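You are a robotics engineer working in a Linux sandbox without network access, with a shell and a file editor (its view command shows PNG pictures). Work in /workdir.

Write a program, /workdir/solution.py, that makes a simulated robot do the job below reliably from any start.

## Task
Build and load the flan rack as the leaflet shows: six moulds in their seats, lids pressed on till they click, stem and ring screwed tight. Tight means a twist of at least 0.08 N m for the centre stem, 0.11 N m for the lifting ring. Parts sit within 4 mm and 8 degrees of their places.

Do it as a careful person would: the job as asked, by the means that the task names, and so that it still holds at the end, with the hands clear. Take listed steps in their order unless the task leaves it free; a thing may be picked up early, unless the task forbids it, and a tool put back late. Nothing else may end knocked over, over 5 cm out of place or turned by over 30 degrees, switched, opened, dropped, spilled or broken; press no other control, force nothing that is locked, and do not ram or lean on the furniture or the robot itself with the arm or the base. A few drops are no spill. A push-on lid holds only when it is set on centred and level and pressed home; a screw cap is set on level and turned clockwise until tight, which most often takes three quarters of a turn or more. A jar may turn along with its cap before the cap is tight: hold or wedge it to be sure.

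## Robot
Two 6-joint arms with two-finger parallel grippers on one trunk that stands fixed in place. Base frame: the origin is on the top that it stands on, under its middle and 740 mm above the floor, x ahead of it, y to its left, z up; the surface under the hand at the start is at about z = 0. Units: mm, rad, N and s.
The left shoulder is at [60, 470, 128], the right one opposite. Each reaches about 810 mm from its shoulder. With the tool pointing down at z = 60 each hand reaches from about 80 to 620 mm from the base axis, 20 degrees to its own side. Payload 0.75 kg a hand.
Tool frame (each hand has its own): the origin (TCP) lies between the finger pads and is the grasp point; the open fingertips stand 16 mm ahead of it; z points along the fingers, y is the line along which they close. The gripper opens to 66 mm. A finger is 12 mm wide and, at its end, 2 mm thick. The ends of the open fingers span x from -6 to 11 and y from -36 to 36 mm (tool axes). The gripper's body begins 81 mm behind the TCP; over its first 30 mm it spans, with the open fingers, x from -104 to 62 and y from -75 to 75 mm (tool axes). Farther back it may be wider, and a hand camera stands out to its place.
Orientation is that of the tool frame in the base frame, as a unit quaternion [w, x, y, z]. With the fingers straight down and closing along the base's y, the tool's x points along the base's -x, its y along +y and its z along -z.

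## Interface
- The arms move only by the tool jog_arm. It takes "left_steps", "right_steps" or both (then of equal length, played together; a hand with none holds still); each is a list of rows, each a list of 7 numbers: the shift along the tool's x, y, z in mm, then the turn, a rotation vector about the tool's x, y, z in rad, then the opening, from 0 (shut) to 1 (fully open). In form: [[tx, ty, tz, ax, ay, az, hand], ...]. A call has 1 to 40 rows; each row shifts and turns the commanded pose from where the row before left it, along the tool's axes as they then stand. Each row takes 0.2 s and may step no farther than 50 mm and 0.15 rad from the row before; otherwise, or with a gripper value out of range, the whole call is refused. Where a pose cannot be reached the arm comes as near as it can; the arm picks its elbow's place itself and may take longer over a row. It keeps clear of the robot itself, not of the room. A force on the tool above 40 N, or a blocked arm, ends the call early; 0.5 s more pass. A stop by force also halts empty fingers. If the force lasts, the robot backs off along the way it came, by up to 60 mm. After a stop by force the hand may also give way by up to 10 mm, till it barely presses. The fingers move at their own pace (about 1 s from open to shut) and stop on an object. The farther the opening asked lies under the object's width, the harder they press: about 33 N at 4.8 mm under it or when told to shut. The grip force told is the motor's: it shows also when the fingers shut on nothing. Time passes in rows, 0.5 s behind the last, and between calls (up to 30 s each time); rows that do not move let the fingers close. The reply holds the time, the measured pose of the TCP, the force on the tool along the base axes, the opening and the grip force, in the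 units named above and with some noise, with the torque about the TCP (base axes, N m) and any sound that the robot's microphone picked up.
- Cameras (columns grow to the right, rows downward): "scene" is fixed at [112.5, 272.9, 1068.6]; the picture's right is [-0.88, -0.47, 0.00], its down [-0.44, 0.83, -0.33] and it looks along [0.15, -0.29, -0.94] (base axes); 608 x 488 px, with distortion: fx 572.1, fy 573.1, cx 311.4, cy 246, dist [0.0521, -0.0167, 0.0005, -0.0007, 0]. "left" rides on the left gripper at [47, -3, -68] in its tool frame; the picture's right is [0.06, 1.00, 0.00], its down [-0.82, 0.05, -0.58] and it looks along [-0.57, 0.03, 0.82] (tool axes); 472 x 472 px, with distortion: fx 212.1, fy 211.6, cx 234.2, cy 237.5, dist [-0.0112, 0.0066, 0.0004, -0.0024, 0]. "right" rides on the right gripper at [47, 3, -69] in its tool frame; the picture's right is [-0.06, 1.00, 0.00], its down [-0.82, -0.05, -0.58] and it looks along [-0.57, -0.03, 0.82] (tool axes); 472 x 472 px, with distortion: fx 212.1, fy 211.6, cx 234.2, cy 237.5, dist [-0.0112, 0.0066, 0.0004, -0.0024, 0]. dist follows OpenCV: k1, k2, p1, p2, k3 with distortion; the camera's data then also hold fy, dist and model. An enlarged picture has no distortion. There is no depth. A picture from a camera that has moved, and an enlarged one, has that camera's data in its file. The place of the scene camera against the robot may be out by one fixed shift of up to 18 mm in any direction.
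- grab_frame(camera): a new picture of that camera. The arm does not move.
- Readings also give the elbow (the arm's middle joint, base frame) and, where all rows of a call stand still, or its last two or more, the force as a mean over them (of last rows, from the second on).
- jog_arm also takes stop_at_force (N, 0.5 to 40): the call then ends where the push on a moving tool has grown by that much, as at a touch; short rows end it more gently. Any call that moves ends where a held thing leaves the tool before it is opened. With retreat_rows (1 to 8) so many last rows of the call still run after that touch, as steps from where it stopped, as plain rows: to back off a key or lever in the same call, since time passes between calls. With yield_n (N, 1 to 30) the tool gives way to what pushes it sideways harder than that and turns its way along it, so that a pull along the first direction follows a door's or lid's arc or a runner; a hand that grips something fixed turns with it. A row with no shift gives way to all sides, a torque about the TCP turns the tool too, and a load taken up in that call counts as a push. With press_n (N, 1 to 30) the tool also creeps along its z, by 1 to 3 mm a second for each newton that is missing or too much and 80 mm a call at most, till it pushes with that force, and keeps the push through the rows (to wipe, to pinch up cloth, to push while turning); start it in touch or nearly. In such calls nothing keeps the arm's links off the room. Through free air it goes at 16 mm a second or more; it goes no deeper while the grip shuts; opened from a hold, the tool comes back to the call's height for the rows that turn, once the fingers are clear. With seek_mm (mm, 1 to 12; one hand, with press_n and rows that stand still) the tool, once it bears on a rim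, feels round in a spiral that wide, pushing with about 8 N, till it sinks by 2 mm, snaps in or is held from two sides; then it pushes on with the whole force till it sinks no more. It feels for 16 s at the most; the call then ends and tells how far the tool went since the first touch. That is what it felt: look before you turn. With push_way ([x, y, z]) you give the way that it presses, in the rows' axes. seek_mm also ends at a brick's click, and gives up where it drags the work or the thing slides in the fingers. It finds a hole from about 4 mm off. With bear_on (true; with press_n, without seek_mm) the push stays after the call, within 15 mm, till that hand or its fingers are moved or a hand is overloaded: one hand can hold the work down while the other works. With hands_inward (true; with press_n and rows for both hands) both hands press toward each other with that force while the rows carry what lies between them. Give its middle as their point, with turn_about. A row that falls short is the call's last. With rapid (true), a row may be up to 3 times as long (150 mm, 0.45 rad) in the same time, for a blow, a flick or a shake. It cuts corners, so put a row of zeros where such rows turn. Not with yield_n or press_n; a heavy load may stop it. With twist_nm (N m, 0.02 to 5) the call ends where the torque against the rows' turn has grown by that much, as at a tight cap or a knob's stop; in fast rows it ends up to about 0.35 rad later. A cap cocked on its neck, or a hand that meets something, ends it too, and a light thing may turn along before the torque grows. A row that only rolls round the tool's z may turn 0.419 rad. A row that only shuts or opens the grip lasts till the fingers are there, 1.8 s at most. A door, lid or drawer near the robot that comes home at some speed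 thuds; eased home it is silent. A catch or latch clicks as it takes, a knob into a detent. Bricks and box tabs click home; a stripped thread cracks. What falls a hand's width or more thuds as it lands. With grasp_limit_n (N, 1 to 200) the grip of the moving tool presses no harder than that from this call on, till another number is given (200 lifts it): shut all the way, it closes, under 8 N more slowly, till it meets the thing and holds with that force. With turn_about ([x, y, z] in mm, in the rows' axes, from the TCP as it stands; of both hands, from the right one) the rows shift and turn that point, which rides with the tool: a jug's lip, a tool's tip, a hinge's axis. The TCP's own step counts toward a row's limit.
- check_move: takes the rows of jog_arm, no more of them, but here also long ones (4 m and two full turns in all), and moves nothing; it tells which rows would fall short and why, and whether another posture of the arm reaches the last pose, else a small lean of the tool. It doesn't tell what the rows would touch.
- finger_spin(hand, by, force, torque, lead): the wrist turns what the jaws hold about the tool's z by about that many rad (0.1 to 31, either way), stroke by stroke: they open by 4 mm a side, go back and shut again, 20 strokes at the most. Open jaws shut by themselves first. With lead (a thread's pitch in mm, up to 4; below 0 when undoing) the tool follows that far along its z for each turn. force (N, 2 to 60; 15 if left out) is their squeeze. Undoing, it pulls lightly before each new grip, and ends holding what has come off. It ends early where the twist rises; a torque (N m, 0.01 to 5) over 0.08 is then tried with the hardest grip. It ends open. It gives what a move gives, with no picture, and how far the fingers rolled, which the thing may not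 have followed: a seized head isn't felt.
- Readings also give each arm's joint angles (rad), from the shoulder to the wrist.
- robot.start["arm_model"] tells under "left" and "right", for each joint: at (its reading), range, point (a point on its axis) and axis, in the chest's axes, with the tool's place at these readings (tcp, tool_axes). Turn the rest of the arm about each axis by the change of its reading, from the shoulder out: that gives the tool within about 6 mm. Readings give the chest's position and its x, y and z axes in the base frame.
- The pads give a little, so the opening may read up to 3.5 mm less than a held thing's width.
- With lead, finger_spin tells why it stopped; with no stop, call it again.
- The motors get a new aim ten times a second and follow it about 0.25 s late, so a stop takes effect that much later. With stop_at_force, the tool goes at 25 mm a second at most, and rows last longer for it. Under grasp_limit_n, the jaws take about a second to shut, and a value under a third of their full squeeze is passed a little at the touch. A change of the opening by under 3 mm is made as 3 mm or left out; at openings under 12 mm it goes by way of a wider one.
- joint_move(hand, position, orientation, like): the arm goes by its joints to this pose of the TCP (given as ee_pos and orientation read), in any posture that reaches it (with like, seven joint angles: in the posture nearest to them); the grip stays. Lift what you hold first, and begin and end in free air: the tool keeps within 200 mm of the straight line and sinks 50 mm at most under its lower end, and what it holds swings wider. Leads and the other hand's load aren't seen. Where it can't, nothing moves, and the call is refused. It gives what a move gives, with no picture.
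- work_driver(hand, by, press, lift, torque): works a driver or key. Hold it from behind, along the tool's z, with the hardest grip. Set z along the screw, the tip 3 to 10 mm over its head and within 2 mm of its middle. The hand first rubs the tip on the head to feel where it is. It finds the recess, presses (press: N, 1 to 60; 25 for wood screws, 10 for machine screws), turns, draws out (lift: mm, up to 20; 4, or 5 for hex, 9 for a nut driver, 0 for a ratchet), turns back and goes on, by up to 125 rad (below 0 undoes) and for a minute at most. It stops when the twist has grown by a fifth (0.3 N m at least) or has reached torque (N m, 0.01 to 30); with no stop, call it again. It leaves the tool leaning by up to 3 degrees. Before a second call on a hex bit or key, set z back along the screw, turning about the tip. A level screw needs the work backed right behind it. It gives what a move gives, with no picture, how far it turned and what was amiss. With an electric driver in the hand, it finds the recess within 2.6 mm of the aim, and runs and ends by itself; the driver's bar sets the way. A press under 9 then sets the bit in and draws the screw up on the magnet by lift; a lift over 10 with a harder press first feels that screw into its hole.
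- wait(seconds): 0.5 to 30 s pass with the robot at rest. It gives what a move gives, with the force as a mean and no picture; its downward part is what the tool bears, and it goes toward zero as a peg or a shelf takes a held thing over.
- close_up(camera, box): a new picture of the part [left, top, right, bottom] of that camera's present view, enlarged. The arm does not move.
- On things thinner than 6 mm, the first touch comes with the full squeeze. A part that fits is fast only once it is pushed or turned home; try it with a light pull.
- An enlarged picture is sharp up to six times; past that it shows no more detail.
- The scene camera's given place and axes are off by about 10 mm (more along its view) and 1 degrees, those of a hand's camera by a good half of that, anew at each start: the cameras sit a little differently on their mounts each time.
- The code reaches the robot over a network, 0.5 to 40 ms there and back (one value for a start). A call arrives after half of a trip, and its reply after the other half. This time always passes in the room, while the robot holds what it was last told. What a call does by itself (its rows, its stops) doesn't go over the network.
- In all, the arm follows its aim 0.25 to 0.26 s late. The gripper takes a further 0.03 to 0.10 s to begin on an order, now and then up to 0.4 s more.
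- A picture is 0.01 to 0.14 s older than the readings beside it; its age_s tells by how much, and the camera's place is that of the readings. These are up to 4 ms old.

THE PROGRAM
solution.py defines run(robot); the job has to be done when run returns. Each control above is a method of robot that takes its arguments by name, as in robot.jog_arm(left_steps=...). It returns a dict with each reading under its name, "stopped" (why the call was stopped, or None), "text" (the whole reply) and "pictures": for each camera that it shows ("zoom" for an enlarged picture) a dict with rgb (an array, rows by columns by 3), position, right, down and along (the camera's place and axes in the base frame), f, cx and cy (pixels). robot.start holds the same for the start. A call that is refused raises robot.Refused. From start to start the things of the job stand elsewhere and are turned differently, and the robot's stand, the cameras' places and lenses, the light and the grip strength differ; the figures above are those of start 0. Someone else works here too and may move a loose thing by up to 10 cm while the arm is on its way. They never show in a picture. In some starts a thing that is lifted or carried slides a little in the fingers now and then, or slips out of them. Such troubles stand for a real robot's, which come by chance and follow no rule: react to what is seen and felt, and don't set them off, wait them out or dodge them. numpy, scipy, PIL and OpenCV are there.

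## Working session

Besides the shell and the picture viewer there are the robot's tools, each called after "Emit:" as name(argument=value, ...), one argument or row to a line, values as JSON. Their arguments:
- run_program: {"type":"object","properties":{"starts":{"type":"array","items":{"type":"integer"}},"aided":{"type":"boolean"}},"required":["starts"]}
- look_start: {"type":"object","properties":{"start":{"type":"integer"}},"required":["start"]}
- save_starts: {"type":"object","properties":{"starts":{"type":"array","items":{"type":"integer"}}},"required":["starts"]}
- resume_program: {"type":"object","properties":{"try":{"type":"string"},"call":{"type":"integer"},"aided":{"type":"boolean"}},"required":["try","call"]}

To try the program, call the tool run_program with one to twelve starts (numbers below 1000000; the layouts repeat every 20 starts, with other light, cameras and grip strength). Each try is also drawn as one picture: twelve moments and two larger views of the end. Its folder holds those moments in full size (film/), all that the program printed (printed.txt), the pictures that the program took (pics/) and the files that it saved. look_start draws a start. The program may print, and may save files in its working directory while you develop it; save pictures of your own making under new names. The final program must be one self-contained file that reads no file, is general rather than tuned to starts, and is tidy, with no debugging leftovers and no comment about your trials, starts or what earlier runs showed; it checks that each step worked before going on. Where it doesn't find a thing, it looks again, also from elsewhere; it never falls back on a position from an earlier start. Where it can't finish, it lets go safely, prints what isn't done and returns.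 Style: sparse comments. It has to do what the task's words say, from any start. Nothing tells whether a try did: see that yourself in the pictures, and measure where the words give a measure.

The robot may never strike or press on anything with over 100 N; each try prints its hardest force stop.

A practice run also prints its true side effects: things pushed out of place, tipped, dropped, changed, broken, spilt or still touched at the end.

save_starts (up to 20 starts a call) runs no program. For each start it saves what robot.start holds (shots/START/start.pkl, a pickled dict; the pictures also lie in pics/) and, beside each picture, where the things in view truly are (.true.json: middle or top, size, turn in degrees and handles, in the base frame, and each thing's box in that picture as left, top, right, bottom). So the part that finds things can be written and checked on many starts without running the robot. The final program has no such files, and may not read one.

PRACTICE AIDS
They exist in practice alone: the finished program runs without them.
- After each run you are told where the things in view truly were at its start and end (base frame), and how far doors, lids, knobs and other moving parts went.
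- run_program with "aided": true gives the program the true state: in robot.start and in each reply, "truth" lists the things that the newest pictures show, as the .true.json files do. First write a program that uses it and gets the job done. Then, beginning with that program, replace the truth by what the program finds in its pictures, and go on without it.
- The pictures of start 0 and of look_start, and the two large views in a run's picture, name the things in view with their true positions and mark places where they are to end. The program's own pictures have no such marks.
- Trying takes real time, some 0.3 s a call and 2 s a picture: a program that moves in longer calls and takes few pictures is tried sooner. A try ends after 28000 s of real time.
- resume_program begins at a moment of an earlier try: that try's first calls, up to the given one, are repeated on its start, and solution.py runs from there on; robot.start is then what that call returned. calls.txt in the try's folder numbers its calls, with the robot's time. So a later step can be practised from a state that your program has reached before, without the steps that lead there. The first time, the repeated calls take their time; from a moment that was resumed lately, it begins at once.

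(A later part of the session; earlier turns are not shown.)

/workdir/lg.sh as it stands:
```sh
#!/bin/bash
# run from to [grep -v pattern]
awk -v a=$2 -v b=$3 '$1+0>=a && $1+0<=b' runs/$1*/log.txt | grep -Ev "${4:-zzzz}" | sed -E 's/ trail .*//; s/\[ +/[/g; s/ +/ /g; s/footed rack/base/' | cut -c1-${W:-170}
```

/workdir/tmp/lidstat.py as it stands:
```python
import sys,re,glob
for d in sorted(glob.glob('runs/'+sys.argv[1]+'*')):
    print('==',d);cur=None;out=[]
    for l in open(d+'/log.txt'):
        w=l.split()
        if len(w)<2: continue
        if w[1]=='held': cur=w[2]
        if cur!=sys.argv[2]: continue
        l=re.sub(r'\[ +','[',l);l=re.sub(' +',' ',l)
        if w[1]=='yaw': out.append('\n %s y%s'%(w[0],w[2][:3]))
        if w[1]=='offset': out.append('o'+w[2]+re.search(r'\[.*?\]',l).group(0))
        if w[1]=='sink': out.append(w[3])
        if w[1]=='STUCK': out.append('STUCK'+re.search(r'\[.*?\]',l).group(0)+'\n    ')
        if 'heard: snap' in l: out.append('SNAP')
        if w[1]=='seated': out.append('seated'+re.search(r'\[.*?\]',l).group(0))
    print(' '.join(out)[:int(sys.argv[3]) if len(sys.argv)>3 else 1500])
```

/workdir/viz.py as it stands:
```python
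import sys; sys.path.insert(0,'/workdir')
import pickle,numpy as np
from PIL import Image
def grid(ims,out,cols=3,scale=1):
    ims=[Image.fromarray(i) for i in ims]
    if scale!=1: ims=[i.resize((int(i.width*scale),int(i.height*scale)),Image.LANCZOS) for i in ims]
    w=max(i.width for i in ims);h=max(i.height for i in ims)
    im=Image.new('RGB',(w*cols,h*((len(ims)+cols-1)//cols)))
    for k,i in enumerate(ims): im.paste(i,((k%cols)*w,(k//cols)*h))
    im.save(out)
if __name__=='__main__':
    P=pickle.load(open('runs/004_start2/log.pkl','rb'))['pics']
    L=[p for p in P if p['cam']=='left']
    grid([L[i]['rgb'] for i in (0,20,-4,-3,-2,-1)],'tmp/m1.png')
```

```bash
cd /workdir; W=200 ./lg.sh 026_start5 521 570 'travel|> jog' | cut -c1-210; python3 tmp/lidstat.py 026 ring 1500
```

```text
 521 CHECKPOINT sleeve t=822
 523 refit ring 0.41/221 [186.0 -180.5 21.9] t103.0 y109 moved [-0.0 0.6 1.0] [3.3 1.1 0.3]
 524 lower right [197.6 -177.7 51.5] miss [1.0 4.3 6.1] [1.9 -0.5 -0.1]
 525 refit ring 0.40/221 [186.3 -180.6 22.2] t103.1 y109 moved [0.3 -0.1 0.3] [-0.1 0.0 0.0]
 526 lower right [197.8 -177.8 27.8] miss [0.1 -0.3 0.2] [-0.2 -0.1 0.2]
 528 lift right [0.0 0.0 34.0] miss [2.0 -1.8 0.1]
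 529 held ring 0.55/153 pad [2.3 0.2 9.0] axis [-52.1 0.7] moved [-0.3 0.1 0.2] [0.1 -0.2 -0.7] open 21.0
 529 yaw 59.99999999999999 4.728071900691957
 531 held ring SLID 0.52/161 pad [-0.8 -0.5 12.9] axis [-50.2 0.9] moved [-3.2 -0.7 4.2] [-1.5 -4.3 -1.0] open 21.0
 532 refit upper rack 0.64/103 [213.8 -2.8 84.0] t0.0 y60 moved [-0.0 0.4 -0.0] [-0.0 0.0 0.0]
 533 lower right [203.3 -8.0 181.5] miss [1.7 -1.6 0.4] [-0.0 -0.6 -0.3]
 534 held ring 0.47/152 pad [-0.9 -0.3 13.0] axis [-50.2 1.3] moved [-0.1 0.1 0.1] [-2.3 0.0 -1.8] open 21.0
 535 refit upper rack 0.57/246 [214.2 -2.7 83.9] t0.0 y60 moved [0.4 0.2 -0.1] [-0.0 0.0 -0.4]
 536 lower right [203.4 -7.5 167.5] miss [0.3 -0.8 -0.8] [-0.1 -0.2 -0.1]
 537 lower right [203.4 -7.5 167.5] miss [-0.0 -0.6 0.8] [-0.2 0.3 0.1]
 537 offset 1 [-0.6 -0.2 12.7] [0.0 0.0 0.0]
 538 sink 12.7 8.5 7.7 0
 539 sink 8.5 8.4 2.5 3
 540 sink 8.4 8.4 2.5 6
 540 STUCK ring [1.3 -0.2 8.4]
 542 lift right [0.0 0.0 17.4] miss [0.4 1.2 -2.0]
 543 held ring 0.48/158 pad [-0.9 -0.4 13.1] axis [-50.2 1.2] moved [-0.1 -0.1 0.1] [-0.0 0.1 0.1] open 21.0
 544 refit upper rack 0.57/237 [214.2 -2.5 83.9] t0.0 y59 moved [-0.0 0.1 -0.1] [-0.0 0.0 -0.1]
 545 lower right [203.2 -6.7 167.5] miss [0.2 1.3 0.3] [0.1 -0.3 0.3]
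 546 lower right [203.2 -6.7 167.5] miss [0.4 -0.3 0.2] [0.0 -0.0 -0.3]
 546 offset 1 [0.5 -0.3 12.2] [0.5 0.2 0.0]
 547 sink 12.2 8.5 7.2 0
 548 sink 8.5 8.4 2.5 3
 549 sink 8.4 8.5 2.5 6
 549 STUCK ring [1.7 -0.1 8.5]
 551 lift right [0.0 0.0 17.5] miss [-0.1 -0.3 -2.7]
 552 held ring 0.49/157 pad [-1.1 -0.2 13.5] axis [-50.3 1.4] moved [-0.2 0.2 0.4] [-0.1 0.3 -0.2] open 21.0
 553 refit upper rack 0.55/244 [214.2 -2.7 83.8] t0.0 y60 moved [-0.0 -0.1 -0.2] [-0.0 0.0 0.1]
 554 lower right [202.0 -7.3 167.5] miss [-0.2 -0.9 -0.9] [-0.2 0.2 -0.1]
 555 lower right [202.0 -7.3 167.5] miss [0.3 0.2 1.5] [0.1 0.1 0.1]
 555 offset 1 [0.4 0.9 13.5] [0.0 1.0 0.0]
 556 sink 13.5 8.4 8.5 0
 557 sink 8.4 8.5 2.5 3
 558 sink 8.5 8.4 2.5 6
 558 STUCK ring [1.6 0.8 8.4]
 560 lift right [0.0 0.0 17.7] miss [0.0 0.5 -1.8]
 561 held ring 0.48/158 pad [-0.9 -0.4 13.2] axis [-50.2 1.2] moved [0.2 -0.2 -0.4] [-0.0 -0.3 0.2] open 21.0
 562 refit upper rack 0.58/238 [214.1 -2.5 83.9] t0.0 y59 moved [-0.1 0.2 -0.1] [-0.0 0.0 -0.1]
 563 lower right [201.7 -7.6 167.5] miss [-0.3 -0.3 0.2] [-0.0 0.1 -0.2]
 563 offset 0 [-1.4 1.0 12.2] [-1.0 1.0 0.0]
 564 sink 12.2 8.7 7.2 0
 565 sink 8.7 8.6 2.5 3
 566 sink 8.6 8.6 2.5 6
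 566 STUCK ring [0.1 1.3 8.6]
 568 lift right [0.0 0.0 17.1] miss [-0.1 0.9 -1.6]
 569 held ring 0.46/158 pad [-0.8 -0.4 13.1] axis [-50.2 1.1] moved [0.1 0.0 -0.1] [0.0 -0.0 0.1] open 21.0
 570 refit upper rack 0.58/241 [214.4 -2.5 83.9] t0.0 y60 moved [0.2 -0.0 -0.1] [-0.0 0.0 0.0]
== runs/026_start1

 562 y165 o0[-0.5 0.1 10.7] 8.5 8.5 8.5 STUCK[0.0 -0.1 8.5]
     o2[0.9 0.0 11.3] 9.0 8.9 8.9 STUCK[1.8 0.3 8.9]
     o0[-0.3 -0.6 11.5] 8.6 8.6 8.6 STUCK[0.1 -0.6 8.6]
     o2[0.5 1.5 11.7] 8.8 8.8 8.8 STUCK[0.8 1.3 8.8]
     o4[1.2 -1.2 11.1] 8.4 8.4 8.4 STUCK[1.1 -1.4 8.4]
     o1[-1.7 0.5 12.3] 8.9 8.8 8.8 STUCK[-0.6 0.6 8.8]
     o1[-1.2 -1.2 10.8] 7.6 7.1 6.8 STUCK[-0.8 -2.8 6.8]
     o0[-0.8 1.1 14.1] 8.7 8.7 8.6 STUCK[0.2 0.7 8.6]
     o1[1.8 1.0 12.5] 8.5 8.5 8.4 STUCK[1.8 0.6 8.4]
     o0[0.1 -1.1 11.8] 7.4 2.2 2.3 2.2 2.2 seated[-1.3 0.2 1.9]
== runs/026_start10

== runs/026_start13

 520 y285 o0[-0.1 -0.3 12.3] 8.7 8.6 8.4 STUCK[-1.4 -0.9 8.4]
     o6[0.3 -0.0 11.4] 8.2 8.3 8.0 STUCK[-0.7 0.1 8.0]
     o3[-1.4 0.5 11.8] 7.0 3.5 0.6 seated[-0.2 -0.0 -0.4]
== runs/026_start18

 588 y59. o1[-0.4 -0.2 12.3] 8.7 8.7 8.7 STUCK[0.8 0.0 8.7]
     o0[0.7 0.5 12.5] 8.7 8.7 8.7 STUCK[2.3 0.3 8.7]
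     o0[0.9 -1.2 12.5] 8.8 8.8 8.8 STUCK[2.1 -1.2 8.8]
     o0[-0.8 1.0 10.4] 8.8 8.8 8.8 STUCK[0.2 0.5 8.8]
     o0[-1.1 -1.2 12.7] 8.9 8.9 8.9 STUCK[0.2 -1.0 8.9]
     o0[1.6 -0.4 12.7] 8.9 8.9 8.9 STUCK[3.2 -0.0 8.9]
     o0[0.2 1.7 11.5] 8.4 8.4 8.2 STUCK[0.7 1.8 8.2]
     o1[-1.2 -0.2 13.0] 8.3 8.0 7.4 STUCK[-0.4 1.2 7.4]
     o0[-0.0 -1.7 11.3] 8.7 8.8 8.8 STUCK[1.3 -1.3 8.8]
     o0[2.1 1.4 11.6] 8.7 8.7 8.7 STUCK[2.5 1.5 8.7]
     o0[-2.3 0.5 12.9] 8.1 2.0 2.0 2.0 2.1 seated[-0.4 0.1 1.4]
== runs/026_start5

 529 y59. o1[-0.6 -0.2 12.7] 8.5 8.4 8.4 STUCK[1.3 -0.2 8.4]
     o1[0.5 -0.3 12.2] 8.5 8.4 8.5 STUCK[1.7 -0.1 8.5]
     o1[0.4 0.9 13.5] 8.4 8.5 8.4 STUCK[1.6 0.8 8.4]
     o0[-1.4 1.0 12.2] 8.7 8.6 8.6 STUCK[0.1 1.3 8.6]
     o2[-0.0 -1.4 11.5] 8.4 8.4 8.2 STUCK[1.4 -1.7 8.2]
     o1[1.4 -0.1 12.5] 8.3 8.3 8.3 STUCK[1.8 -0.8 8.3]
     o0[-1.4 -0.6 13.1] 8.5 8.4 8.5 STUCK[-0.5 -1.1 8.5]
     o0[-0.0 1.8 11.6] 8.5 8.5 8.5 STUCK[1.5 1.5 8.5]
     o0[0.9 -1.8 12.4] 8.2 8.2 8.2 STUCK[2.1 -2.0 8.2]
     o0[1.8 0.8 12.0] 8.4 8.3 8.3 STUCK[3.4 0.9 8.3]
     o0[-1.1 -1.4 12.6] 8.3 8.2 8.3 STUCK[-0.5 -2.1 8.3]
     o0[-0.4 0.6 12.6] 8.4 8.3 8.4 STUCK[0.5 0.0 8.4]
     
 639 y195 o0[0.0 0.4 11.1] 7.8 7.7 7.6 STUCK[0.1 0.5 7.6]
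     o1[-0.3 -1.3 11.8] 7.9 7.8 7.9 STUCK[-0.1 -0.9 7.9]
     o0[0.4 -0.6 11.7] 7.9 7.9 7.9 STUCK[2.0 -0.6 7.9]
     o2[-0.9 0.6 12.9] 7.7 7.7 7.4 STUCK[-0.4 0.9 7.4]
     o0[1.5 0.9 12.3] 7.3 7.2 7.1 STUCK[0.7 1.5 7.1]
     o1[-1.8 -0.3 12.2] 7.3 7.2 7.3 STUCK[-1.2 -0.4 7.3]
     o1[-0.5 1.0 11.3] 6.7 6.8 6.8 6.8 STUCK[0.5 1.5 6.8]
     o1[1.9 -0.8 11.9] 7.2 7.1 7.1 STUCK[3.2 -1.0 7.1]
     o2[0.7 2.2 12.7] 7.1 7.1 7.0 7.0 STUCK[2.0 2.0 7.0]
     o0[-1.2 -1.8 11.4] 7.0 6.9 6.8 STUCK[0.0 -1.7 6.8]
     o0[0.7 -1.1 12.7] 7.1 7.2 7.2 7.2 STUCK[2.2 -0.9 7.2]
     o1[-1.2 1.8 13.0] 12.6 12.5 12.5 STUCK[0.2 2.1 12.5]
    
== runs/026_start7

 550 y180 o3[0.7 0.2 12.3] 7.4 1.9 1.9 1.9 1.9 seated[-0.2 0.2 1.1]
```

```bash
cd /workdir; cat ov.py; ls runs/026_start5/ov | awk -F_ '$1>=521 && $1<=560' | tr '\n' ' '
```

```text
import sys,glob,numpy as np
from PIL import Image
from viz import grid
d=glob.glob('runs/'+sys.argv[1]+'*')[0]
fs=[f for n in sys.argv[2:] for f in sorted(glob.glob(f'{d}/ov/{n if "_" in n else n.zfill(4)}*'))]
grid([np.array(Image.open(f).convert('RGB').resize((470,470))) for f in fs],'tmp/m1.png',min(len(fs),3))
0523_fit_ring.jpg 0525_fit_ring.jpg 0529_held_ring.jpg 0531_held_ring.jpg 0532_fit_upper.jpg 0534_held_ring.jpg 0535_fit_upper.jpg 0543_held_ring.jpg 0544_fit_upper.jpg 0552_held_ring.jpg 0553_fit_upper.jpg 
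```

```bash
cd /workdir; python3 ov.py 026_start5 0529_held 0534_held 0535_fit 0543_held 0544_fit 0552_held; python3 tmp/lidstat.py 024 ring 500;  python3 tmp/lidstat.py 023 ring 500
```

```text
== runs/024_start0

 533 y300 o1[-0.1 0.6 11.5] 7.7 1.9 1.9 seated[-0.5 -0.6 0.4]
== runs/024_start1

== runs/024_start10

== runs/024_start13

 626 y285 o1[-0.5 0.4 11.6] 3.0 0.6 seated[-0.8 0.3 0.4]
== runs/024_start18

== runs/024_start7

 566 y180 o2[-0.6 -0.6 12.7] 3.4 0.6 seated[-0.1 0.0 0.3]
== runs/023_start0

 471 y239 o1[-0.3 0.5 10.2] 6.9 1.0 seated[-0.1 0.6 0.4]
== runs/023_start1

 489 y0.0 2.6 2.0 
 509 y0.0 2.5 2.1 
 530 y59. o2[-0.7 -0.2 12.2] 2.8 0.5 seated[-0.5 -0.0 -0.2]
== runs/023_start13

 476 y75. o3[0.6 -0.3 12.0] 4.1 -1.5 seated[0.2 -0.4 -0.7]
== runs/023_start5

 501 y0.0 o1[0.2 -0.2 14.1] 8.7 8.7 o1[-0.6 -0.5 11.1] 8.4 o0[-0.3 0.3 11.5] 8.6 
 526 y0.0 o2[0.3 0.2 12.1] 8.9 8.9 o2[-0.2 -0.2 12.3] 9.0 9.0 o0[-0.4 0.3 12.0] 8.9 8.8 1.7 0.5 
 571 y59. o2[-0.1 -0.8 12.5] 2.5 0.8 seated[-0.2 -0.3 0.5]
```

View /workdir/tmp/m1.png

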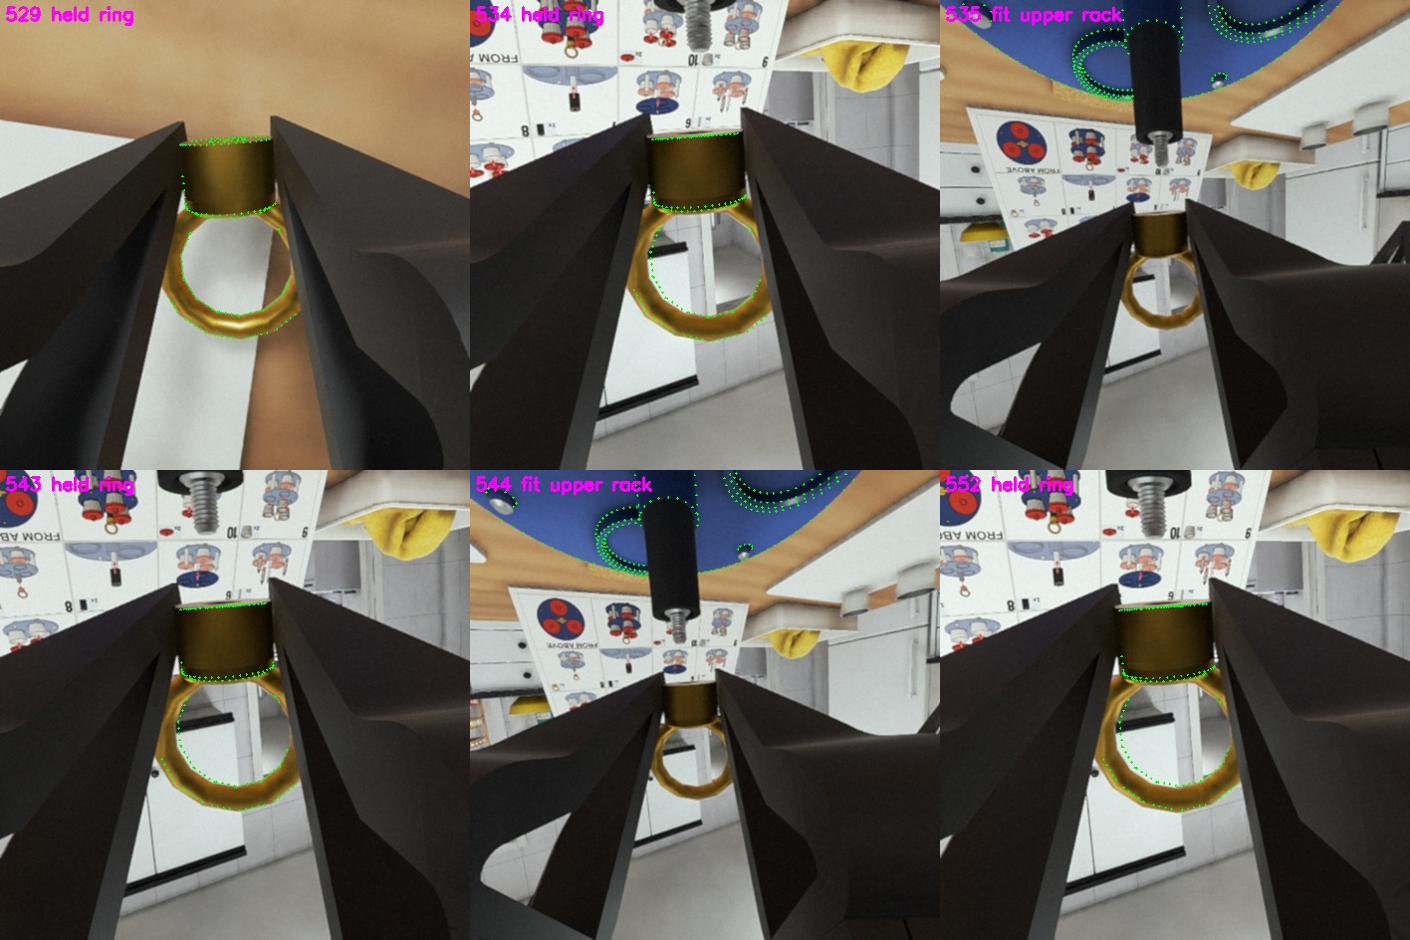

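```bash
cd /workdir; cat src/d_see.py; sed -n 1,200p dev.py; cat tmp/basefit.py
```

```text
# ---------------------------------------------------------------- pictures

class View:
    """A picture, with the camera's pose in the frame in which things are sought."""

    def __init__(self, picture, pose=None):
        self.rgb = np.asarray(picture["rgb"], np.float32)
        self.size = np.array(self.rgb.shape[1::-1])
        self.f = np.array([picture["f"], picture.get("fy", picture["f"])], float)
        self.c = np.array([picture["cx"], picture["cy"]], float)
        self.dist = np.array(picture.get("dist", np.zeros(5)), float)
        axes = np.array([picture[k] for k in ("right", "down", "along")], float).T
        self.told = Pose(picture["position"], Rotation.from_matrix(axes).as_matrix())
        self.pose = pose or self.told
        self.blockers, self.field = [], None

    def warp(self, u):
        x, y = u[..., 0], u[..., 1]
        k1, k2, p1, p2, k3 = self.dist
        r = np.minimum(x * x + y * y, 4)
        return np.stack([x * k + 2 * p1 * x * y + p2 * (r + 2 * x * x),
                         y * k + p1 * (r + 2 * y * y) + 2 * p2 * x * y], -1)

    def project(self, points):
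        q = (points - self.pose.p) @ self.pose.R
        u = np.clip(q[..., :2] / np.maximum(q[..., 2:], 1e-3), -3, 3)
        return self.warp(u) * self.f + self.c

    def ray(self, pixels):
        warped = (np.asarray(pixels, float) - self.c) / self.f
        u = warped.copy()
        for _ in range(5):
            u += warped - self.warp(u)
        return unit(np.concatenate([u, np.ones_like(u[..., :1])], -1) @ self.pose.R.T)

    def at_height(self, pixels, z):
        ray = self.ray(pixels)
        return self.pose.p + ray * (z - self.pose.p[2]) / np.minimum(ray[..., 2:], -1e-3)

    def colours(self, points):
        return sample(self.rgb, self.project(points)[None])[0]

    def inside(self, pixels, margin=3):
        return ((pixels > margin) & (pixels < self.size - 1 - margin)).all(-1)

    def shows(self, points):
        seen = self.inside(self.project(points))
        for shape, pose in self.blockers:
            if seen.any():
                back = pose.inv
                seen[seen] = ~shape.hides(back(points[seen]), back(self.pose.p))
        return seen


def sample(image, pixels):
    x, y = (pixels[..., k].astype(np.float32) for k in range(2))
    return cv2.remap(image, x, y, cv2.INTER_LINEAR, borderMode=cv2.BORDER_REPLICATE)


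def outline(shape, pose, view, spacing):
    """The shape's visible edge points with their pixels, normals and pixel motion per pose change."""
    eye = pose.inv(view.pose.p)
    scale = view.f[0] / norm(eye - UP * shape.height / 2)
    pitch = max(spacing / scale, (shape.radius + shape.height / 2) / 30)
    points, tangents = shape.edges(eye, pitch)
    points, tangents = pose(points), tangents @ pose.R.T
    seen = view.shows(points)
    points, tangents = points[seen], tangents[seen]
    pixels = view.project(points)
    shift = np.stack([view.project(points + 0.01 * e) - pixels for e in np.eye(3)], -1) / 0.01
    along = unit(np.einsum("nij,nj->ni", shift, tangents))
    motion = np.concatenate([shift, np.cross((points - pose.p)[:, None], shift)], -1)
    return points, pixels, along[:, ::-1] * [1, -1], motion


def steps_across(view, pixels, normals, reach, colour=None, count=5):
    """The strongest colour steps across each edge point: their offsets and weights."""
    s = np.arange(-np.ceil(reach) - 3, np.ceil(reach) + 3.01, 0.5)
    line = pixels[:, None] + s[:, None] * normals[:, None]
    along = normals[:, None, ::-1] * [1, -1]
    values = sum(sample(view.rgb, line + k * along) for k in (-2, -1, 0, 1, 2)) / 5
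    values = cv2.GaussianBlur(values, (5, 1), 1.0)
    slope = norm(values[:, 3:] - values[:, :-3], axis=2)
    a, b, c = slope[:, 1:-3], slope[:, 2:-2], slope[:, 3:-1]
    offset = s[2:-5] + 0.75 + 0.25 * np.clip((a - c) / (a - 2 * b + c - 1e-6), -1, 1)
    weight = np.where((b > a) & (b >= c), b ** 2 / (b ** 2 + 10 ** 2) * (0.7 + 0.3 * b / (b + 40)), 0)
    if colour:
        tinted = colour(values)
        weight *= np.where(tinted[:, :-7] | tinted[:, 7:], 1, 0.2)
    best = np.argsort(-weight, axis=1)[:, :count]
    return np.take_along_axis(offset, best, 1), np.take_along_axis(weight, best, 1)


def match(shifts, offsets, weights, width):
    fit = weights / (1 + ((offsets - shifts[:, None]) / width) ** 2) ** 2
    rows, best = np.arange(len(fit)), fit.argmax(1)
    return offsets[rows, best], fit[rows, best]


def settle(x, slopes, offsets, weights, widths, stiffness, pull):
    for width in widths:
        goal, fit = match(slopes @ x, offsets, weights, width)
        gain = slopes.T * fit / (width ** 2 * 2)
        x = np.linalg.solve(gain @ slopes + stiffness, gain @ goal + pull)
    return x


class Fit:
    def __init__(self, pose, score=0.0, count=0):
        self.pose, self.score, self.count = pose, score, count
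        self.merit = score * count / (count + 30)


def doubt(pose, frame, spread):
    """The covariance of a pose that may slide along and turn about the axes of a frame."""
    lever = np.block([[frame.R, -skew(pose.p - frame.p) @ frame.R], [np.zeros((3, 3)), frame.R]])
    return lever * np.square(spread) @ lever.T


def fit_shape(shape, guess, views, spread, reaches, start=None):
    """Fits a shape's edges to pictures; spread is how far off the guess may be, in mm and rad."""
    spread = np.asarray(spread, float)
    stiffness = np.diag(spread ** -2.0) if spread.ndim == 1 else np.linalg.inv(spread)
    pose = start or guess
    for reach in reaches:
        rows = []
        for view in views:
            _, pixels, normals, motion = outline(shape, pose, view, 5)
            if len(pixels):
                offsets, weights = steps_across(view, pixels, normals, reach, shape.colour)
                rows.append((np.einsum("ni,nij->nj", normals, motion), offsets, weights))
        if sum(len(row[0]) for row in rows) < 12:
            return Fit(pose)
        slopes, offsets, weights = (np.vstack(part) for part in zip(*rows))
        pull = stiffness @ guess.minus(pose)
        widths = [reach / 2, reach / 3, reach / 4, 0.8, 0.7, 0.7]
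        starts = [np.zeros(6)]
        if reach > 2:
            blur = np.linalg.inv(slopes.T @ slopes / len(slopes) / (reach / 4) ** 2 + stiffness)
            trials = np.random.default_rng(0).standard_normal((200, 6)) @ np.linalg.cholesky(blur).T
            few = slice(None, None, 1 + len(slopes) // 150)
            miss = offsets[few] - (trials @ slopes[few].T)[..., None]
            merit = (weights[few] / (1 + (miss / (reach / 5)) ** 2)).max(2).sum(1)
            starts += list(trials[np.argsort(-merit)[:5]])
        ends = [settle(x, slopes, offsets, weights, widths[k > 0:], stiffness, pull) for k, x in enumerate(starts)]
        merits = [match(slopes @ x, offsets, weights, 1.2)[1].sum() - 0.5 * x @ stiffness @ x + pull @ x for x in ends]
        x = ends[int(np.argmax(merits))]
        pose = pose.moved(x)
    fit = match(slopes @ x, offsets, weights, 1.5)[1]
    return Fit(pose, fit.mean(), len(fit))
import sys; sys.path.insert(0,'/workdir')
import pickle, json, glob
from core import *
from viz import grid
np.set_printoptions(precision=2,suppress=True,linewidth=200)
def overlay(view,items,scale=2,crop=True,pad=25):
    im=cv2.resize(view.rgb.astype(np.uint8),None,fx=scale,fy=scale,interpolation=cv2.INTER_CUBIC);allp=[]
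    for sh,pose in items:
        px=outline(sh,pose,view,4)[1];allp.append(px)
        for q in px: cv2.circle(im,tuple(int(round(v)) for v in (q*scale+(scale-1)/2)),1,(0,255,0),-1)
    if crop and len(np.vstack(allp)):
        a=np.vstack(allp);lo=np.maximum(a.min(0)-pad,0)*scale;hi=(a.max(0)+pad)*scale
        im=im[int(lo[1]):int(hi[1]),int(lo[0]):int(hi[0])]
    return im
def tune(make,g,sets,free,steps=(1.,.5,.25,.1),sp=[1,1,1,.02,.02,.02]):
    g=dict(g)
    def ev(g,keep=False):
        sh=make(g);tot=0
        for s in sets:
            f=fit_shape(sh,s[1],s[0],sp,(2,2));tot+=f.score
            if keep:s[1]=f.pose
        return tot/len(sets)
    for st in steps:
        for k in free:
            c=[(ev({**g,k:g[k]+d*st}),d) for d in(-2,-1,0,1,2)]
            g[k]=round(g[k]+max(c)[1]*st,2);sc=ev(g,True)
        print(round(sc,3),g)
    return g
def multistart(sh,guess,views,sp=4,n=40,reaches=(12,6,3,2)):
    r=np.random.default_rng(0)
    fs=[fit_shape(sh,guess.moved(np.r_[r.normal(0,sp,3),r.normal(0,.02,3)]),views,[6,6,6,.05,.05,.05],reaches) for k in range(n)]
    return max(fs,key=lambda f:f.score*f.count**.5)
def readq(ch,read,side,view=None):
    q=np.array(read[side+'_joint angles'])[JOINTS]
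    return ch.refine(view.told@ch.told_mount.inv if view else reported_pose(read,side),q)
def trueview(C,sn,p):
    v=View(p);ch=C[sn,p['cam']];v.tool=ch.true(readq(ch,p['read'],p['cam'],v))[0];v.pose=v.tool@ch.mount();return v
def rectify(v,origin,ex,ez,xr,zr,s=5,step=10):
    X,Z=np.meshgrid(np.arange(xr[0],xr[1],1/s),np.arange(zr[1],zr[0],-1/s))
    im=sample(v.rgb,v.project(origin+X[...,None]*ex+Z[...,None]*ez));im=(255*(im/255)**.6).astype(np.uint8)
    for x in range(-200,200,step):
        for z in range(-200,200,step):
            if xr[0]<=x<xr[1] and zr[0]<z<=zr[1]: cv2.circle(im,(int((x-xr[0])*s),int((zr[1]-z)*s)),2 if x==0 or z==0 else 1,(255,0,0) if x==0 or z==0 else (0,255,0),-1)
    return im
from PIL import Image
def loadview(png):
    j=json.load(open(png[:-4]+'.json'));j['rgb']=np.array(Image.open(png).convert('RGB'));return View(j)
def truth(sn):
    T=[]
    for f in glob.glob(f'shots/{sn%20}/pics/*.true.json'):
        for t in json.load(open(f))['things']:
            if all(norm(np.subtract(t['centre'],u['centre']))>3 for u in T):T.append(t)
    return T
def survey(f):
    S=pickle.load(open(f'runs/{f}/survey.pkl','rb'));V={'left':[],'right':[]}
    for h,v in S['views']: v.rgb=v.rgb.astype(np.float32);v.field=None;V[h].append(v)
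    T=truth(int(f.split('start')[1]));off=S['rack'].p-[t for t in T if t['name'].startswith('footed')][0]['centre'];off[2]=0
    for t in T:t['p']=t['centre']+off
    return S,V,T
SURV=['007_start0','007_start1','008_start10','008_start18','008_start7','008_start5']
class _U(pickle.Unpickler):
    def persistent_load(s,k):
        import core
        return None if k=='robot' else getattr(core,k)
def loadjob(path): return _U(open('/workdir/runs/'+path,'rb')).load()[1]
def runview(job,png,side=None):
    v=loadview(png);j=json.load(open(png[:-4]+'.json'))
    for arm in ([getattr(job,side)] if side else (job.left,job.right)):
        ch=copy.copy(arm.chain);ch.errors=np.zeros(18);q=ch.reach(v.told@ch.told_mount.inv,margin=-.2)
        if q is not None:
            v.tool=arm.chain.true(q)[0];v.pose=v.tool@arm.chain.mount();return v
def pics(run,a,b=None):
    return [f for f in sorted(glob.glob(f'runs/{run}/pics/*.png')) if a<=int(f.split('/')[-1].split('_')[0])<=(b or a)]
def saved(run,pat):
    out=[]
    for f in sorted(glob.glob(f'runs/{run}/vw/{pat}*')):
        sh,pose,v=_U(open(f,'rb')).load();v.rgb=cv2.imdecode(v.rgb,1).astype(np.float32);v.name=f.split('/')[-1];out.append((sh,pose,v))
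    return out
from dev import *
import sys
np.set_printoptions(precision=1,suppress=True,linewidth=220,floatmode='fixed')
run,a,b=sys.argv[1],int(sys.argv[2]),int(sys.argv[3]);pat=sys.argv[4] if len(sys.argv)>4 else 'footed'
for sh,pose,v in saved(run,'*fit_'+pat):
    n=int(v.name[:4])
    if not a<=n<=b: continue
    g=level([*pose.p[:2],0 if sh is BASE else 84],pose.yaw);o=[]
    for sp in ([2.5,2.5,1.5,.012,.012,.025],[2.5,2.5,.15,.0015,.0015,.025]):
        f=fit_shape(sh,g,[v],sp,(10,6,3,2));o.append(f'{f.score:.2f}/{f.count} {f.pose.p} t{f.pose.tilt/DEG:.1f} y{f.pose.yaw/DEG%120:.1f}')
    print(n,' | '.join(o),'cam',v.pose.p.round(0).astype(int))
```

```bash
cd /workdir; cat src/b_shape.py; cat src/f_chain.py
```

```text
# ---------------------------------------------------------------- shapes

class Shape:
    """Turned bodies (centre, profile of radius and height) and perhaps a wire loop."""

    def __init__(self, name, bodies, loop=None, colour=None):
        self.name, self.loop, self.colour = name, loop, colour
        rings, walls = [], []
        for centre, profile in bodies:
            corners = np.array(profile, float)
            normals = unit(np.diff(corners, axis=0)[:, ::-1] * [1, -1])
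            for i, (a, b) in enumerate(zip(corners, corners[1:])):
                walls.append([*centre, *a, *b, *normals[i]])
            for i, corner in enumerate(corners):
                before, after = normals[max(i - 1, 0)], normals[min(i, len(normals) - 1)]
                if corner[0] > 0 and (before @ after < 0.995 or i in (0, len(normals))):
                    rings.append([*centre, *corner, *unit(before + after)])
        self.rings, self.walls = np.array(rings), np.array(walls)
        self.radius = (np.hypot(self.rings[:, 0], self.rings[:, 1]) + self.rings[:, 2]).max()
        self.height = self.rings[:, 3].max()
        cloud = [r * heading(a) + [cx, cy, z]
                 for cx, cy, r0, z0, r1, z1, _, _ in walls
                 for r, z in np.linspace((r0, z0), (r1, z1), 2 + int(np.hypot(r1 - r0, z1 - z0) / 9))[1:]
                 for a in np.linspace(0, TURN, 6 + int(r * 0.7), endpoint=False)]
        if loop:
            self.radius, self.height = loop[1] + loop[2], sum(loop)
            cloud += [self.radius * heading(a)[[0, 2, 1]] + loop[0] * UP for a in np.linspace(0, TURN, 16)]
        self.cloud = np.unique(np.round(cloud, 1), axis=0)

    def middle(self, pose):
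        return pose(UP * self.height / 2)

    def hides(self, points, eye):
        """Which points this shape hides from the eye, all in the shape's own frame."""
        cx, cy, r0, z0, r1, z1 = self.walls[:, :6].T
        d = eye - points
        x, y, z = points[:, :1] - cx, points[:, 1:2] - cy, points[:, 2:]
        dx, dy, dz = d[:, :1], d[:, 1:2], d[:, 2:] + 1e-9
        flat = z0 == z1
        t = (z0 - z) / dz
        r = np.hypot(x + t * dx, y + t * dy)
        hit = flat & (t > 0) & (t < 1) & ((r - r0) * (r - r1) < 0)
        k = (r1 - r0) / np.where(flat, 1, z1 - z0)
        r = r0 + k * (z - z0)
        a = dx * dx + dy * dy - (k * dz) ** 2 + 1e-9
        b = x * dx + y * dy - r * k * dz
        square = b * b - a * (x * x + y * y - r * r)
        for sign in (-1, 1):
            t = (sign * np.sqrt(np.abs(square)) - b) / a
            at = z + t * dz
            hit |= ~flat & (square > 0) & (t > 0) & (t < 1) & ((at - z0) * (at - z1) < 0)
        hit = hit.any(1)
        if self.loop:
            height, big, small = self.loop
            ray = points[:, None] + unit(d)[:, None] * np.arange(1.0, 40, 1.5)[:, None]
            off = np.hypot(np.hypot(ray[..., 0], ray[..., 2] - height) - big, ray[..., 1])
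            hit |= (off < small - 0.4).any(1)
        return hit

    def edges(self, eye, pitch):
        """Points and tangents of the creases and outlines that the eye can see."""
        found = []
        for cx, cy, r, z, nr, nz in self.rings:
            count = int(np.clip(TURN * r / pitch, 10, 110))
            a = (np.arange(count) + 0.37) * TURN / count
            out = np.c_[np.cos(a), np.sin(a), 0 * a]
            found.append((r * out + [cx, cy, z], np.c_[-out[:, 1], out[:, 0], 0 * a], nr * out + nz * UP))
        for cx, cy, r0, z0, r1, z1, nr, nz in self.walls:
            if abs(z1 - z0) < 3 or nr < 0.5:
                continue
            to = eye - [cx, cy, z0]
            cosine = (r0 - nz / nr * to[2]) / (np.hypot(to[0], to[1]) + 1e-9)
            if abs(cosine) > 0.98:
                continue
            count = max(2, int(abs(z1 - z0) / pitch))
            s = (np.arange(count)[:, None] + 0.5) / count
            for sign in (-1, 1):
                out = heading(bearing(to) + sign * np.arccos(cosine))
                along = (r1 - r0) * out + (z1 - z0) * UP
                found.append((r0 * out + [cx, cy, z0] + s * along, unit(along) + 0 * s, nr * out + nz * UP + 0 * s))
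        if self.loop:
            height, big, small = self.loop
            a = np.linspace(-2.3, 2.3, max(12, int(4.6 * big / pitch)))
            facet = a - wrap(a - np.pi / 14, np.pi / 7)
            radius = big * np.cos(np.pi / 14) / np.cos(a - facet)
            middle = np.c_[radius * np.sin(a), 0 * a, height + radius * np.cos(a)]
            along = np.c_[np.cos(facet), 0 * a, -np.sin(facet)]
            out = unit(np.cross(along, eye - middle))
            found += [(middle + small * out, along, out), (middle - small * out, along, -out)]
        points, tangents, normals = (np.vstack(part) for part in zip(*found))
        seen = ~self.hides(points + 0.15 * normals, eye)
        return points[seen], tangents[seen]


class Fingers:
    """The two fingers at a given opening, in the tool's frame."""
    radius, height = 30, 0
    corners = np.array([(-1.4, -0.2, 14.9), (8.4, -0.2, 14.9), (8.4, 2, 14.9), (-1.4, 2, 14.9), (-24.7, 6.4, -52),
                        (19.3, 24.2, -37), (-25, 25, -52), (27, 6.4, -50), (27, 25, -50), (-18, 24, -35)])

    def __init__(self, opening):
        self.sides = [(self.corners + [0, opening / 2, 0]) * [1, sign, 1] for sign in (-1, 1)]
        self.faces = [ConvexHull(side).equations for side in self.sides]

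    @staticmethod
    def colour(c):
        return c.max(-1) < 110

    def hides(self, points, eye):
        hit = np.zeros(len(points), bool)
        for faces in self.faces:
            outside = points @ faces[:, :3].T + faces[:, 3] - 0.7
            rate = (eye - points) @ faces[:, :3].T + 1e-9
            t = -outside / rate
            hit |= np.where(rate < 0, t, 0).max(1).clip(0) < np.where(rate > 0, t, 1).min(1)
        return hit

    def edges(self, eye, pitch):
        found = []
        for side in self.sides:
            for a, b, end, count in ((0, 1, 1, 12), (0, 4, 0.35, 24), (2, 5, 0.4, 24)):
                s = np.linspace(0.1, 0.9, count)[:, None] * end
                found.append((side[a] + s * (side[b] - side[a]), unit(side[b] - side[a]) + 0 * s))
        return tuple(np.vstack(part) for part in zip(*found))


# ---------------------------------------------------------------- kinematics

JOINTS = [0, 1, 3, 4, 5, 6]
# How far off the readings may be: joint zeros, sag, foot, camera place and camera axes.
ERROR_SPREAD = np.r_[1.0 * DEG, 0.5 * DEG, 0.5 * DEG, [2.5 * DEG] * 3, [0.4 * DEG] * 3, 8, 8, 4, [4] * 3, [0.5 * DEG] * 3]
SIGHTING_SPREAD = np.array([0.25, 0.25, 0.3, 0.003, 0.003, 0.002])


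def reported_pose(reading, side):
    w, x, y, z = reading[side + "_orientation"]
    return Pose(reading[side + "_ee_pos"], Rotation.from_quat([x, y, z, w]).as_matrix())


class Chain:
    """One arm's geometry, as the readings have it and with the errors that calibration finds."""

    def __init__(self, start, side):
        model = start["arm_model"][side]
        chest = np.array(start["chest position"], float)
        self.home = np.array(model["at"])[JOINTS]
        self.limits = np.array(model["range"])[JOINTS]
        self.points = np.array(model["point"])[JOINTS] + chest
        self.axes = unit(np.array(model["axis"])[JOINTS])
        self.tool = Pose(model["tcp"] + chest, Rotation.from_matrix(np.array(model["tool_axes"]).T).as_matrix())
        self.shoulder = self.points[1]
        self.lens = View(start["pictures"][side])
        self.told_mount = self.tool.inv @ self.lens.told
        self.errors = np.zeros(len(ERROR_SPREAD))

    def told(self, q):
        """The tool's pose as the readings would give it, and its motion per joint."""
        R, p = np.eye(3), np.zeros(3)
        axes, points = np.zeros((6, 3)), np.zeros((6, 3))
        for i in range(6):
            axes[i], points[i] = R @ self.axes[i], R @ self.points[i] + p
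            turn = rot(axes[i] * (q[i] - self.home[i]))
            R, p = turn @ R, turn @ (p - points[i]) + points[i]
        tool = Pose(p, R) @ self.tool
        return tool, np.vstack([np.cross(axes, tool.p - points).T, axes.T])

    def true(self, q, errors=None):
        errors = self.errors if errors is None else errors
        bent = q + errors[:6]
        bent[[1, 2, 4]] -= errors[6:9] * self.told(q)[1][2, [1, 2, 4]] / 500
        tool, motion = self.told(bent)
        return tool + errors[9:12], motion

    def mount(self, errors=None):
        return self.told_mount.moved((self.errors if errors is None else errors)[12:])

    def refine(self, pose, q):
        """Sharpens the coarse joint readings with the finer reading of the pose."""
        told, motion = self.told(q)
        weighted = motion.T * ([1 / 0.05 ** 2] * 3 + [1 / 0.0005 ** 2] * 3)
        return q + np.linalg.solve(weighted @ motion + np.eye(6) / 0.003 ** 2, weighted @ pose.minus(told))

    def solve(self, goal, q):
        for _ in range(16):
            pose, motion = self.true(q)
            miss = goal.minus(pose)
            if norm(miss[:3]) < 0.01 and norm(miss[3:]) < 5e-5:
                return q
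            step = np.linalg.solve(motion + 1e-9 * np.eye(6), miss)
            q = q + step * min(1, 0.4 / np.abs(step).max())
        return None

    def reach(self, goal, margin=1):
        """Joint angles for a true pose, with the elbow up and room to spare, or None."""
        if norm(goal.p - 200 * goal.axis - self.shoulder) > 630:
            return None
        turn = wrap(bearing(goal.p - 200 * goal.axis - self.shoulder) - bearing(self.tool.p - self.shoulder))
        q = np.array([self.home[0] + turn * self.axes[0][2], 0.3, 1.2, 0, 1.4, 0])
        seed = self.true(q)[0]
        q[5] = rotvec(goal.R.T @ (swing(seed.axis, goal.axis) @ seed.R))[2] * -1
        q = self.solve(goal, q)
        if q is None:
            return None
        q[5] = wrap(q[5])
        return q if self.spare(q) > 0.02 + 0.1 * margin else None

    def spare(self, q):
        return np.r_[q - self.limits[:, 0], self.limits[:, 1] - q, q[2] - 0.3, 1.9 - abs(q[3]), q[4] - 0.15].min()

    def calibrate(self, sightings, fingers, known=None):
        """Finds the errors from the footed rack's and the fingers' poses in the camera; gives the rack's pose."""
        first = known or self.true(sightings[0][0])[0] @ self.mount() @ sightings[0][1]
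        turns = [(self.true(q)[0] @ self.mount() @ seen).yaw - first.yaw for q, seen in sightings]
        turns = [turn - wrap(turn, TURN / 3) for turn in turns]

        def rack(x, turn=0.0):
            return level([*(first.p[:2] + x[:2]), 0], first.yaw + x[2] / 100 + turn)

        def misses(x):
            errors = x[3:] * ERROR_SPREAD
            mount = self.mount(errors)
            views = [(self.true(q, errors)[0] @ mount @ seen).minus(rack(x, turn)) / SIGHTING_SPREAD
                     for (q, seen), turn in zip(sightings, turns)]
            grip = (mount @ fingers).minus(Pose()) / [0.25, 0.2, 0.3, 0.02, 0.02, 0.004]
            return np.r_[np.ravel(views), grip, x[3:], x[:3] / (0.5 if known else 100)]

        x = least_squares(misses, np.r_[np.zeros(3), self.errors / ERROR_SPREAD], max_nfev=4).x
        best = least_squares(misses, x, loss="cauchy", f_scale=3, max_nfev=12)
        self.errors = best.x[3:] * ERROR_SPREAD
        fitting = np.abs(best.fun[:6 * len(sightings)]).reshape(-1, 6).max(1) < 6
        return rack(best.x), fitting
```

```bash
cd /workdir; for r in "026_start5 480 620" "026_start18 540 690" "026_start1 522 670" "026_start13 480 560"; do echo $r; python3 -m tmp.basefit $r upper | awk 'NR<=9 || NR%4==0' | cut -c1-130; done
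```

```text
026_start5 480 620
484 0.60/600 [213.5  -3.3  84.2] t0.3 y60.0 | 0.59/601 [213.5  -3.3  84.2] t0.1 y60.0 cam [241 -59 193]
496 0.62/624 [213.5  -3.2  84.2] t0.3 y59.9 | 0.61/622 [213.5  -3.2  84.1] t0.0 y59.9 cam [218 -49 282]
499 0.63/590 [213.6  -3.3  84.3] t0.4 y59.9 | 0.62/589 [213.6  -3.3  84.2] t0.1 y59.9 cam [218 -46 260]
520 0.60/648 [213.8  -3.3  84.2] t0.3 y59.9 | 0.59/646 [213.8  -3.3  84.2] t0.1 y59.9 cam [218 -50 242]
532 0.67/104 [214.9  -2.5  83.5] t0.2 y59.8 | 0.64/103 [213.8  -2.8  84.0] t0.0 y59.9 cam [140 -40 180]
535 0.58/246 [214.4  -2.5  83.7] t0.0 y59.4 | 0.58/246 [214.2  -2.7  83.9] t0.0 y59.5 cam [132 -39 172]
544 0.57/239 [214.3  -2.4  83.8] t0.1 y59.3 | 0.57/237 [214.2  -2.5  83.9] t0.0 y59.5 cam [130 -30 170]
553 0.56/244 [214.6  -2.4  83.5] t0.1 y59.3 | 0.55/244 [214.2  -2.7  83.8] t0.0 y59.6 cam [130 -31 169]
562 0.59/239 [214.4  -2.3  83.6] t0.1 y59.4 | 0.58/238 [214.1  -2.5  83.9] t0.0 y59.5 cam [129 -30 169]
589 0.58/240 [214.5  -2.5  83.8] t0.1 y59.4 | 0.57/241 [214.4  -2.6  83.9] t0.0 y59.5 cam [131 -32 170]
026_start18 540 690
551 0.65/149 [215.8  -1.3  83.8] t0.1 y59.8 | 0.65/151 [215.9  -1.3  84.0] t0.0 y59.9 cam [299 -40 208]
554 0.61/185 [215.6  -1.3  83.9] t0.2 y59.7 | 0.61/185 [215.7  -1.1  84.0] t0.0 y59.9 cam [298 -36 196]
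579 0.61/488 [215.5  -1.1  84.9] t0.3 y59.5 | 0.59/488 [215.4  -0.9  84.7] t0.2 y59.5 cam [ 242 -103  166]
591 0.69/121 [215.9  -1.4  84.9] t0.3 y59.6 | 0.66/120 [217.1  -0.1  84.0] t0.0 y58.4 cam [146 -48 180]
594 0.63/220 [215.2  -1.0  85.2] t0.1 y59.2 | 0.49/227 [217.0  -0.4  84.1] t0.1 y58.7 cam [145 -46 166]
603 0.64/196 [215.2  -1.2  84.9] t0.0 y59.1 | 0.55/200 [216.4  -0.7  84.1] t0.1 y58.8 cam [144 -44 164]
611 0.65/191 [215.3  -1.3  84.9] t0.0 y59.1 | 0.56/191 [216.6  -0.9  84.1] t0.1 y58.8 cam [144 -44 164]
619 0.62/196 [215.5  -1.3  85.0] t0.1 y59.2 | 0.52/196 [216.9  -0.8  84.1] t0.1 y58.7 cam [146 -45 163]
627 0.63/195 [215.6  -1.2  85.0] t0.1 y59.1 | 0.53/195 [217.1  -0.7  84.1] t0.1 y58.7 cam [144 -46 163]
651 0.64/199 [215.2  -1.3  84.8] t0.1 y59.1 | 0.55/201 [216.4  -0.9  84.2] t0.1 y58.9 cam [144 -46 162]
686 0.67/335 [215.3  -1.3  85.1] t0.1 y59.2 | 0.59/336 [216.2  -0.5  84.5] t0.1 y58.9 cam [129 -62 156]
026_start1 522 670
535 0.57/173 [214.8  -0.1  84.7] t0.1 y59.6 | 0.56/171 [215.2   0.3  84.1] t0.0 y59.6 cam [145 -64 221]
538 0.52/235 [214.9   0.0  84.4] t0.1 y59.4 | 0.51/235 [215.2   0.3  84.1] t0.0 y59.4 cam [142 -63 209]
553 0.54/536 [215.1  -0.2  84.9] t0.2 y59.6 | 0.49/536 [215.6   0.2  84.5] t0.1 y59.6 cam [127 -75 162]
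566 0.57/29 [214.9   0.4  84.7] t0.2 y59.7 | 0.59/30 [213.4   2.3  84.0] t0.0 y59.6 cam [283 -67 154]
569 0.53/90 [213.3   0.9  84.4] t0.2 y59.4 | 0.51/95 [213.2   2.7  84.0] t0.0 y60.2 cam [268 -64 141]
577 0.59/83 [212.9   1.6  84.4] t0.2 y59.3 | 0.58/83 [212.6   3.3  84.0] t0.0 y60.1 cam [277 -63 139]
587 0.55/96 [213.0   1.5  84.5] t0.3 y59.2 | 0.51/103 [212.8   3.8  84.0] t0.0 y60.3 cam [273 -65 139]
595 0.56/85 [213.1   3.0  84.5] t0.1 y60.3 | 0.56/84 [212.3   3.8  84.0] t0.0 y60.0 cam [276 -63 140]
605 0.53/105 [213.3   1.1  84.7] t0.2 y59.3 | 0.45/113 [212.7   3.7  84.0] t0.0 y60.1 cam [270 -67 138]
635 0.52/100 [212.8   2.0  84.5] t0.3 y59.3 | 0.49/104 [212.4   4.2  84.0] t0.0 y60.1 cam [277 -67 141]
665 0.51/575 [214.3  -0.6  84.5] t0.3 y59.6 | 0.50/572 [214.3  -0.6  84.2] t0.0 y59.6 cam [259  35 240]
026_start13 480 560
481 0.61/644 [214.4  -2.8  84.6] t0.1 y60.1 | 0.61/644 [214.4  -2.8  84.5] t0.1 y60.1 cam [231 -43 199]
493 0.68/585 [214.2  -2.8  84.7] t0.1 y60.2 | 0.68/585 [214.2  -2.8  84.5] t0.0 y60.2 cam [247 -50 286]
496 0.67/571 [214.2  -2.7  84.6] t0.1 y60.2 | 0.66/571 [214.2  -2.7  84.4] t0.0 y60.2 cam [241 -42 262]
510 0.64/685 [214.3  -2.7  84.6] t0.1 y60.1 | 0.64/685 [214.3  -2.7  84.4] t0.1 y60.1 cam [235 -46 236]
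523 0.71/88 [214.7  -2.4  83.1] t0.1 y60.1 | 0.67/86 [213.2  -2.9  84.0] t0.0 y60.5 cam [141 -32 179]
526 0.64/220 [214.5  -2.3  83.1] t0.1 y59.9 | 0.59/222 [213.8  -2.5  83.7] t0.1 y60.0 cam [128 -30 171]
534 0.64/250 [214.3  -2.1  83.3] t0.1 y59.8 | 0.60/250 [213.8  -2.4  83.7] t0.1 y60.0 cam [126 -29 167]
548 0.65/246 [214.5  -2.0  83.2] t0.1 y59.8 | 0.60/245 [213.9  -2.3  83.7] t0.1 y60.0 cam [127 -28 168]
559 0.63/337 [214.4  -2.3  83.3] t0.1 y59.9 | 0.60/334 [213.9  -2.4  83.7] t0.1 y59.9 cam [114 -34 170]
```

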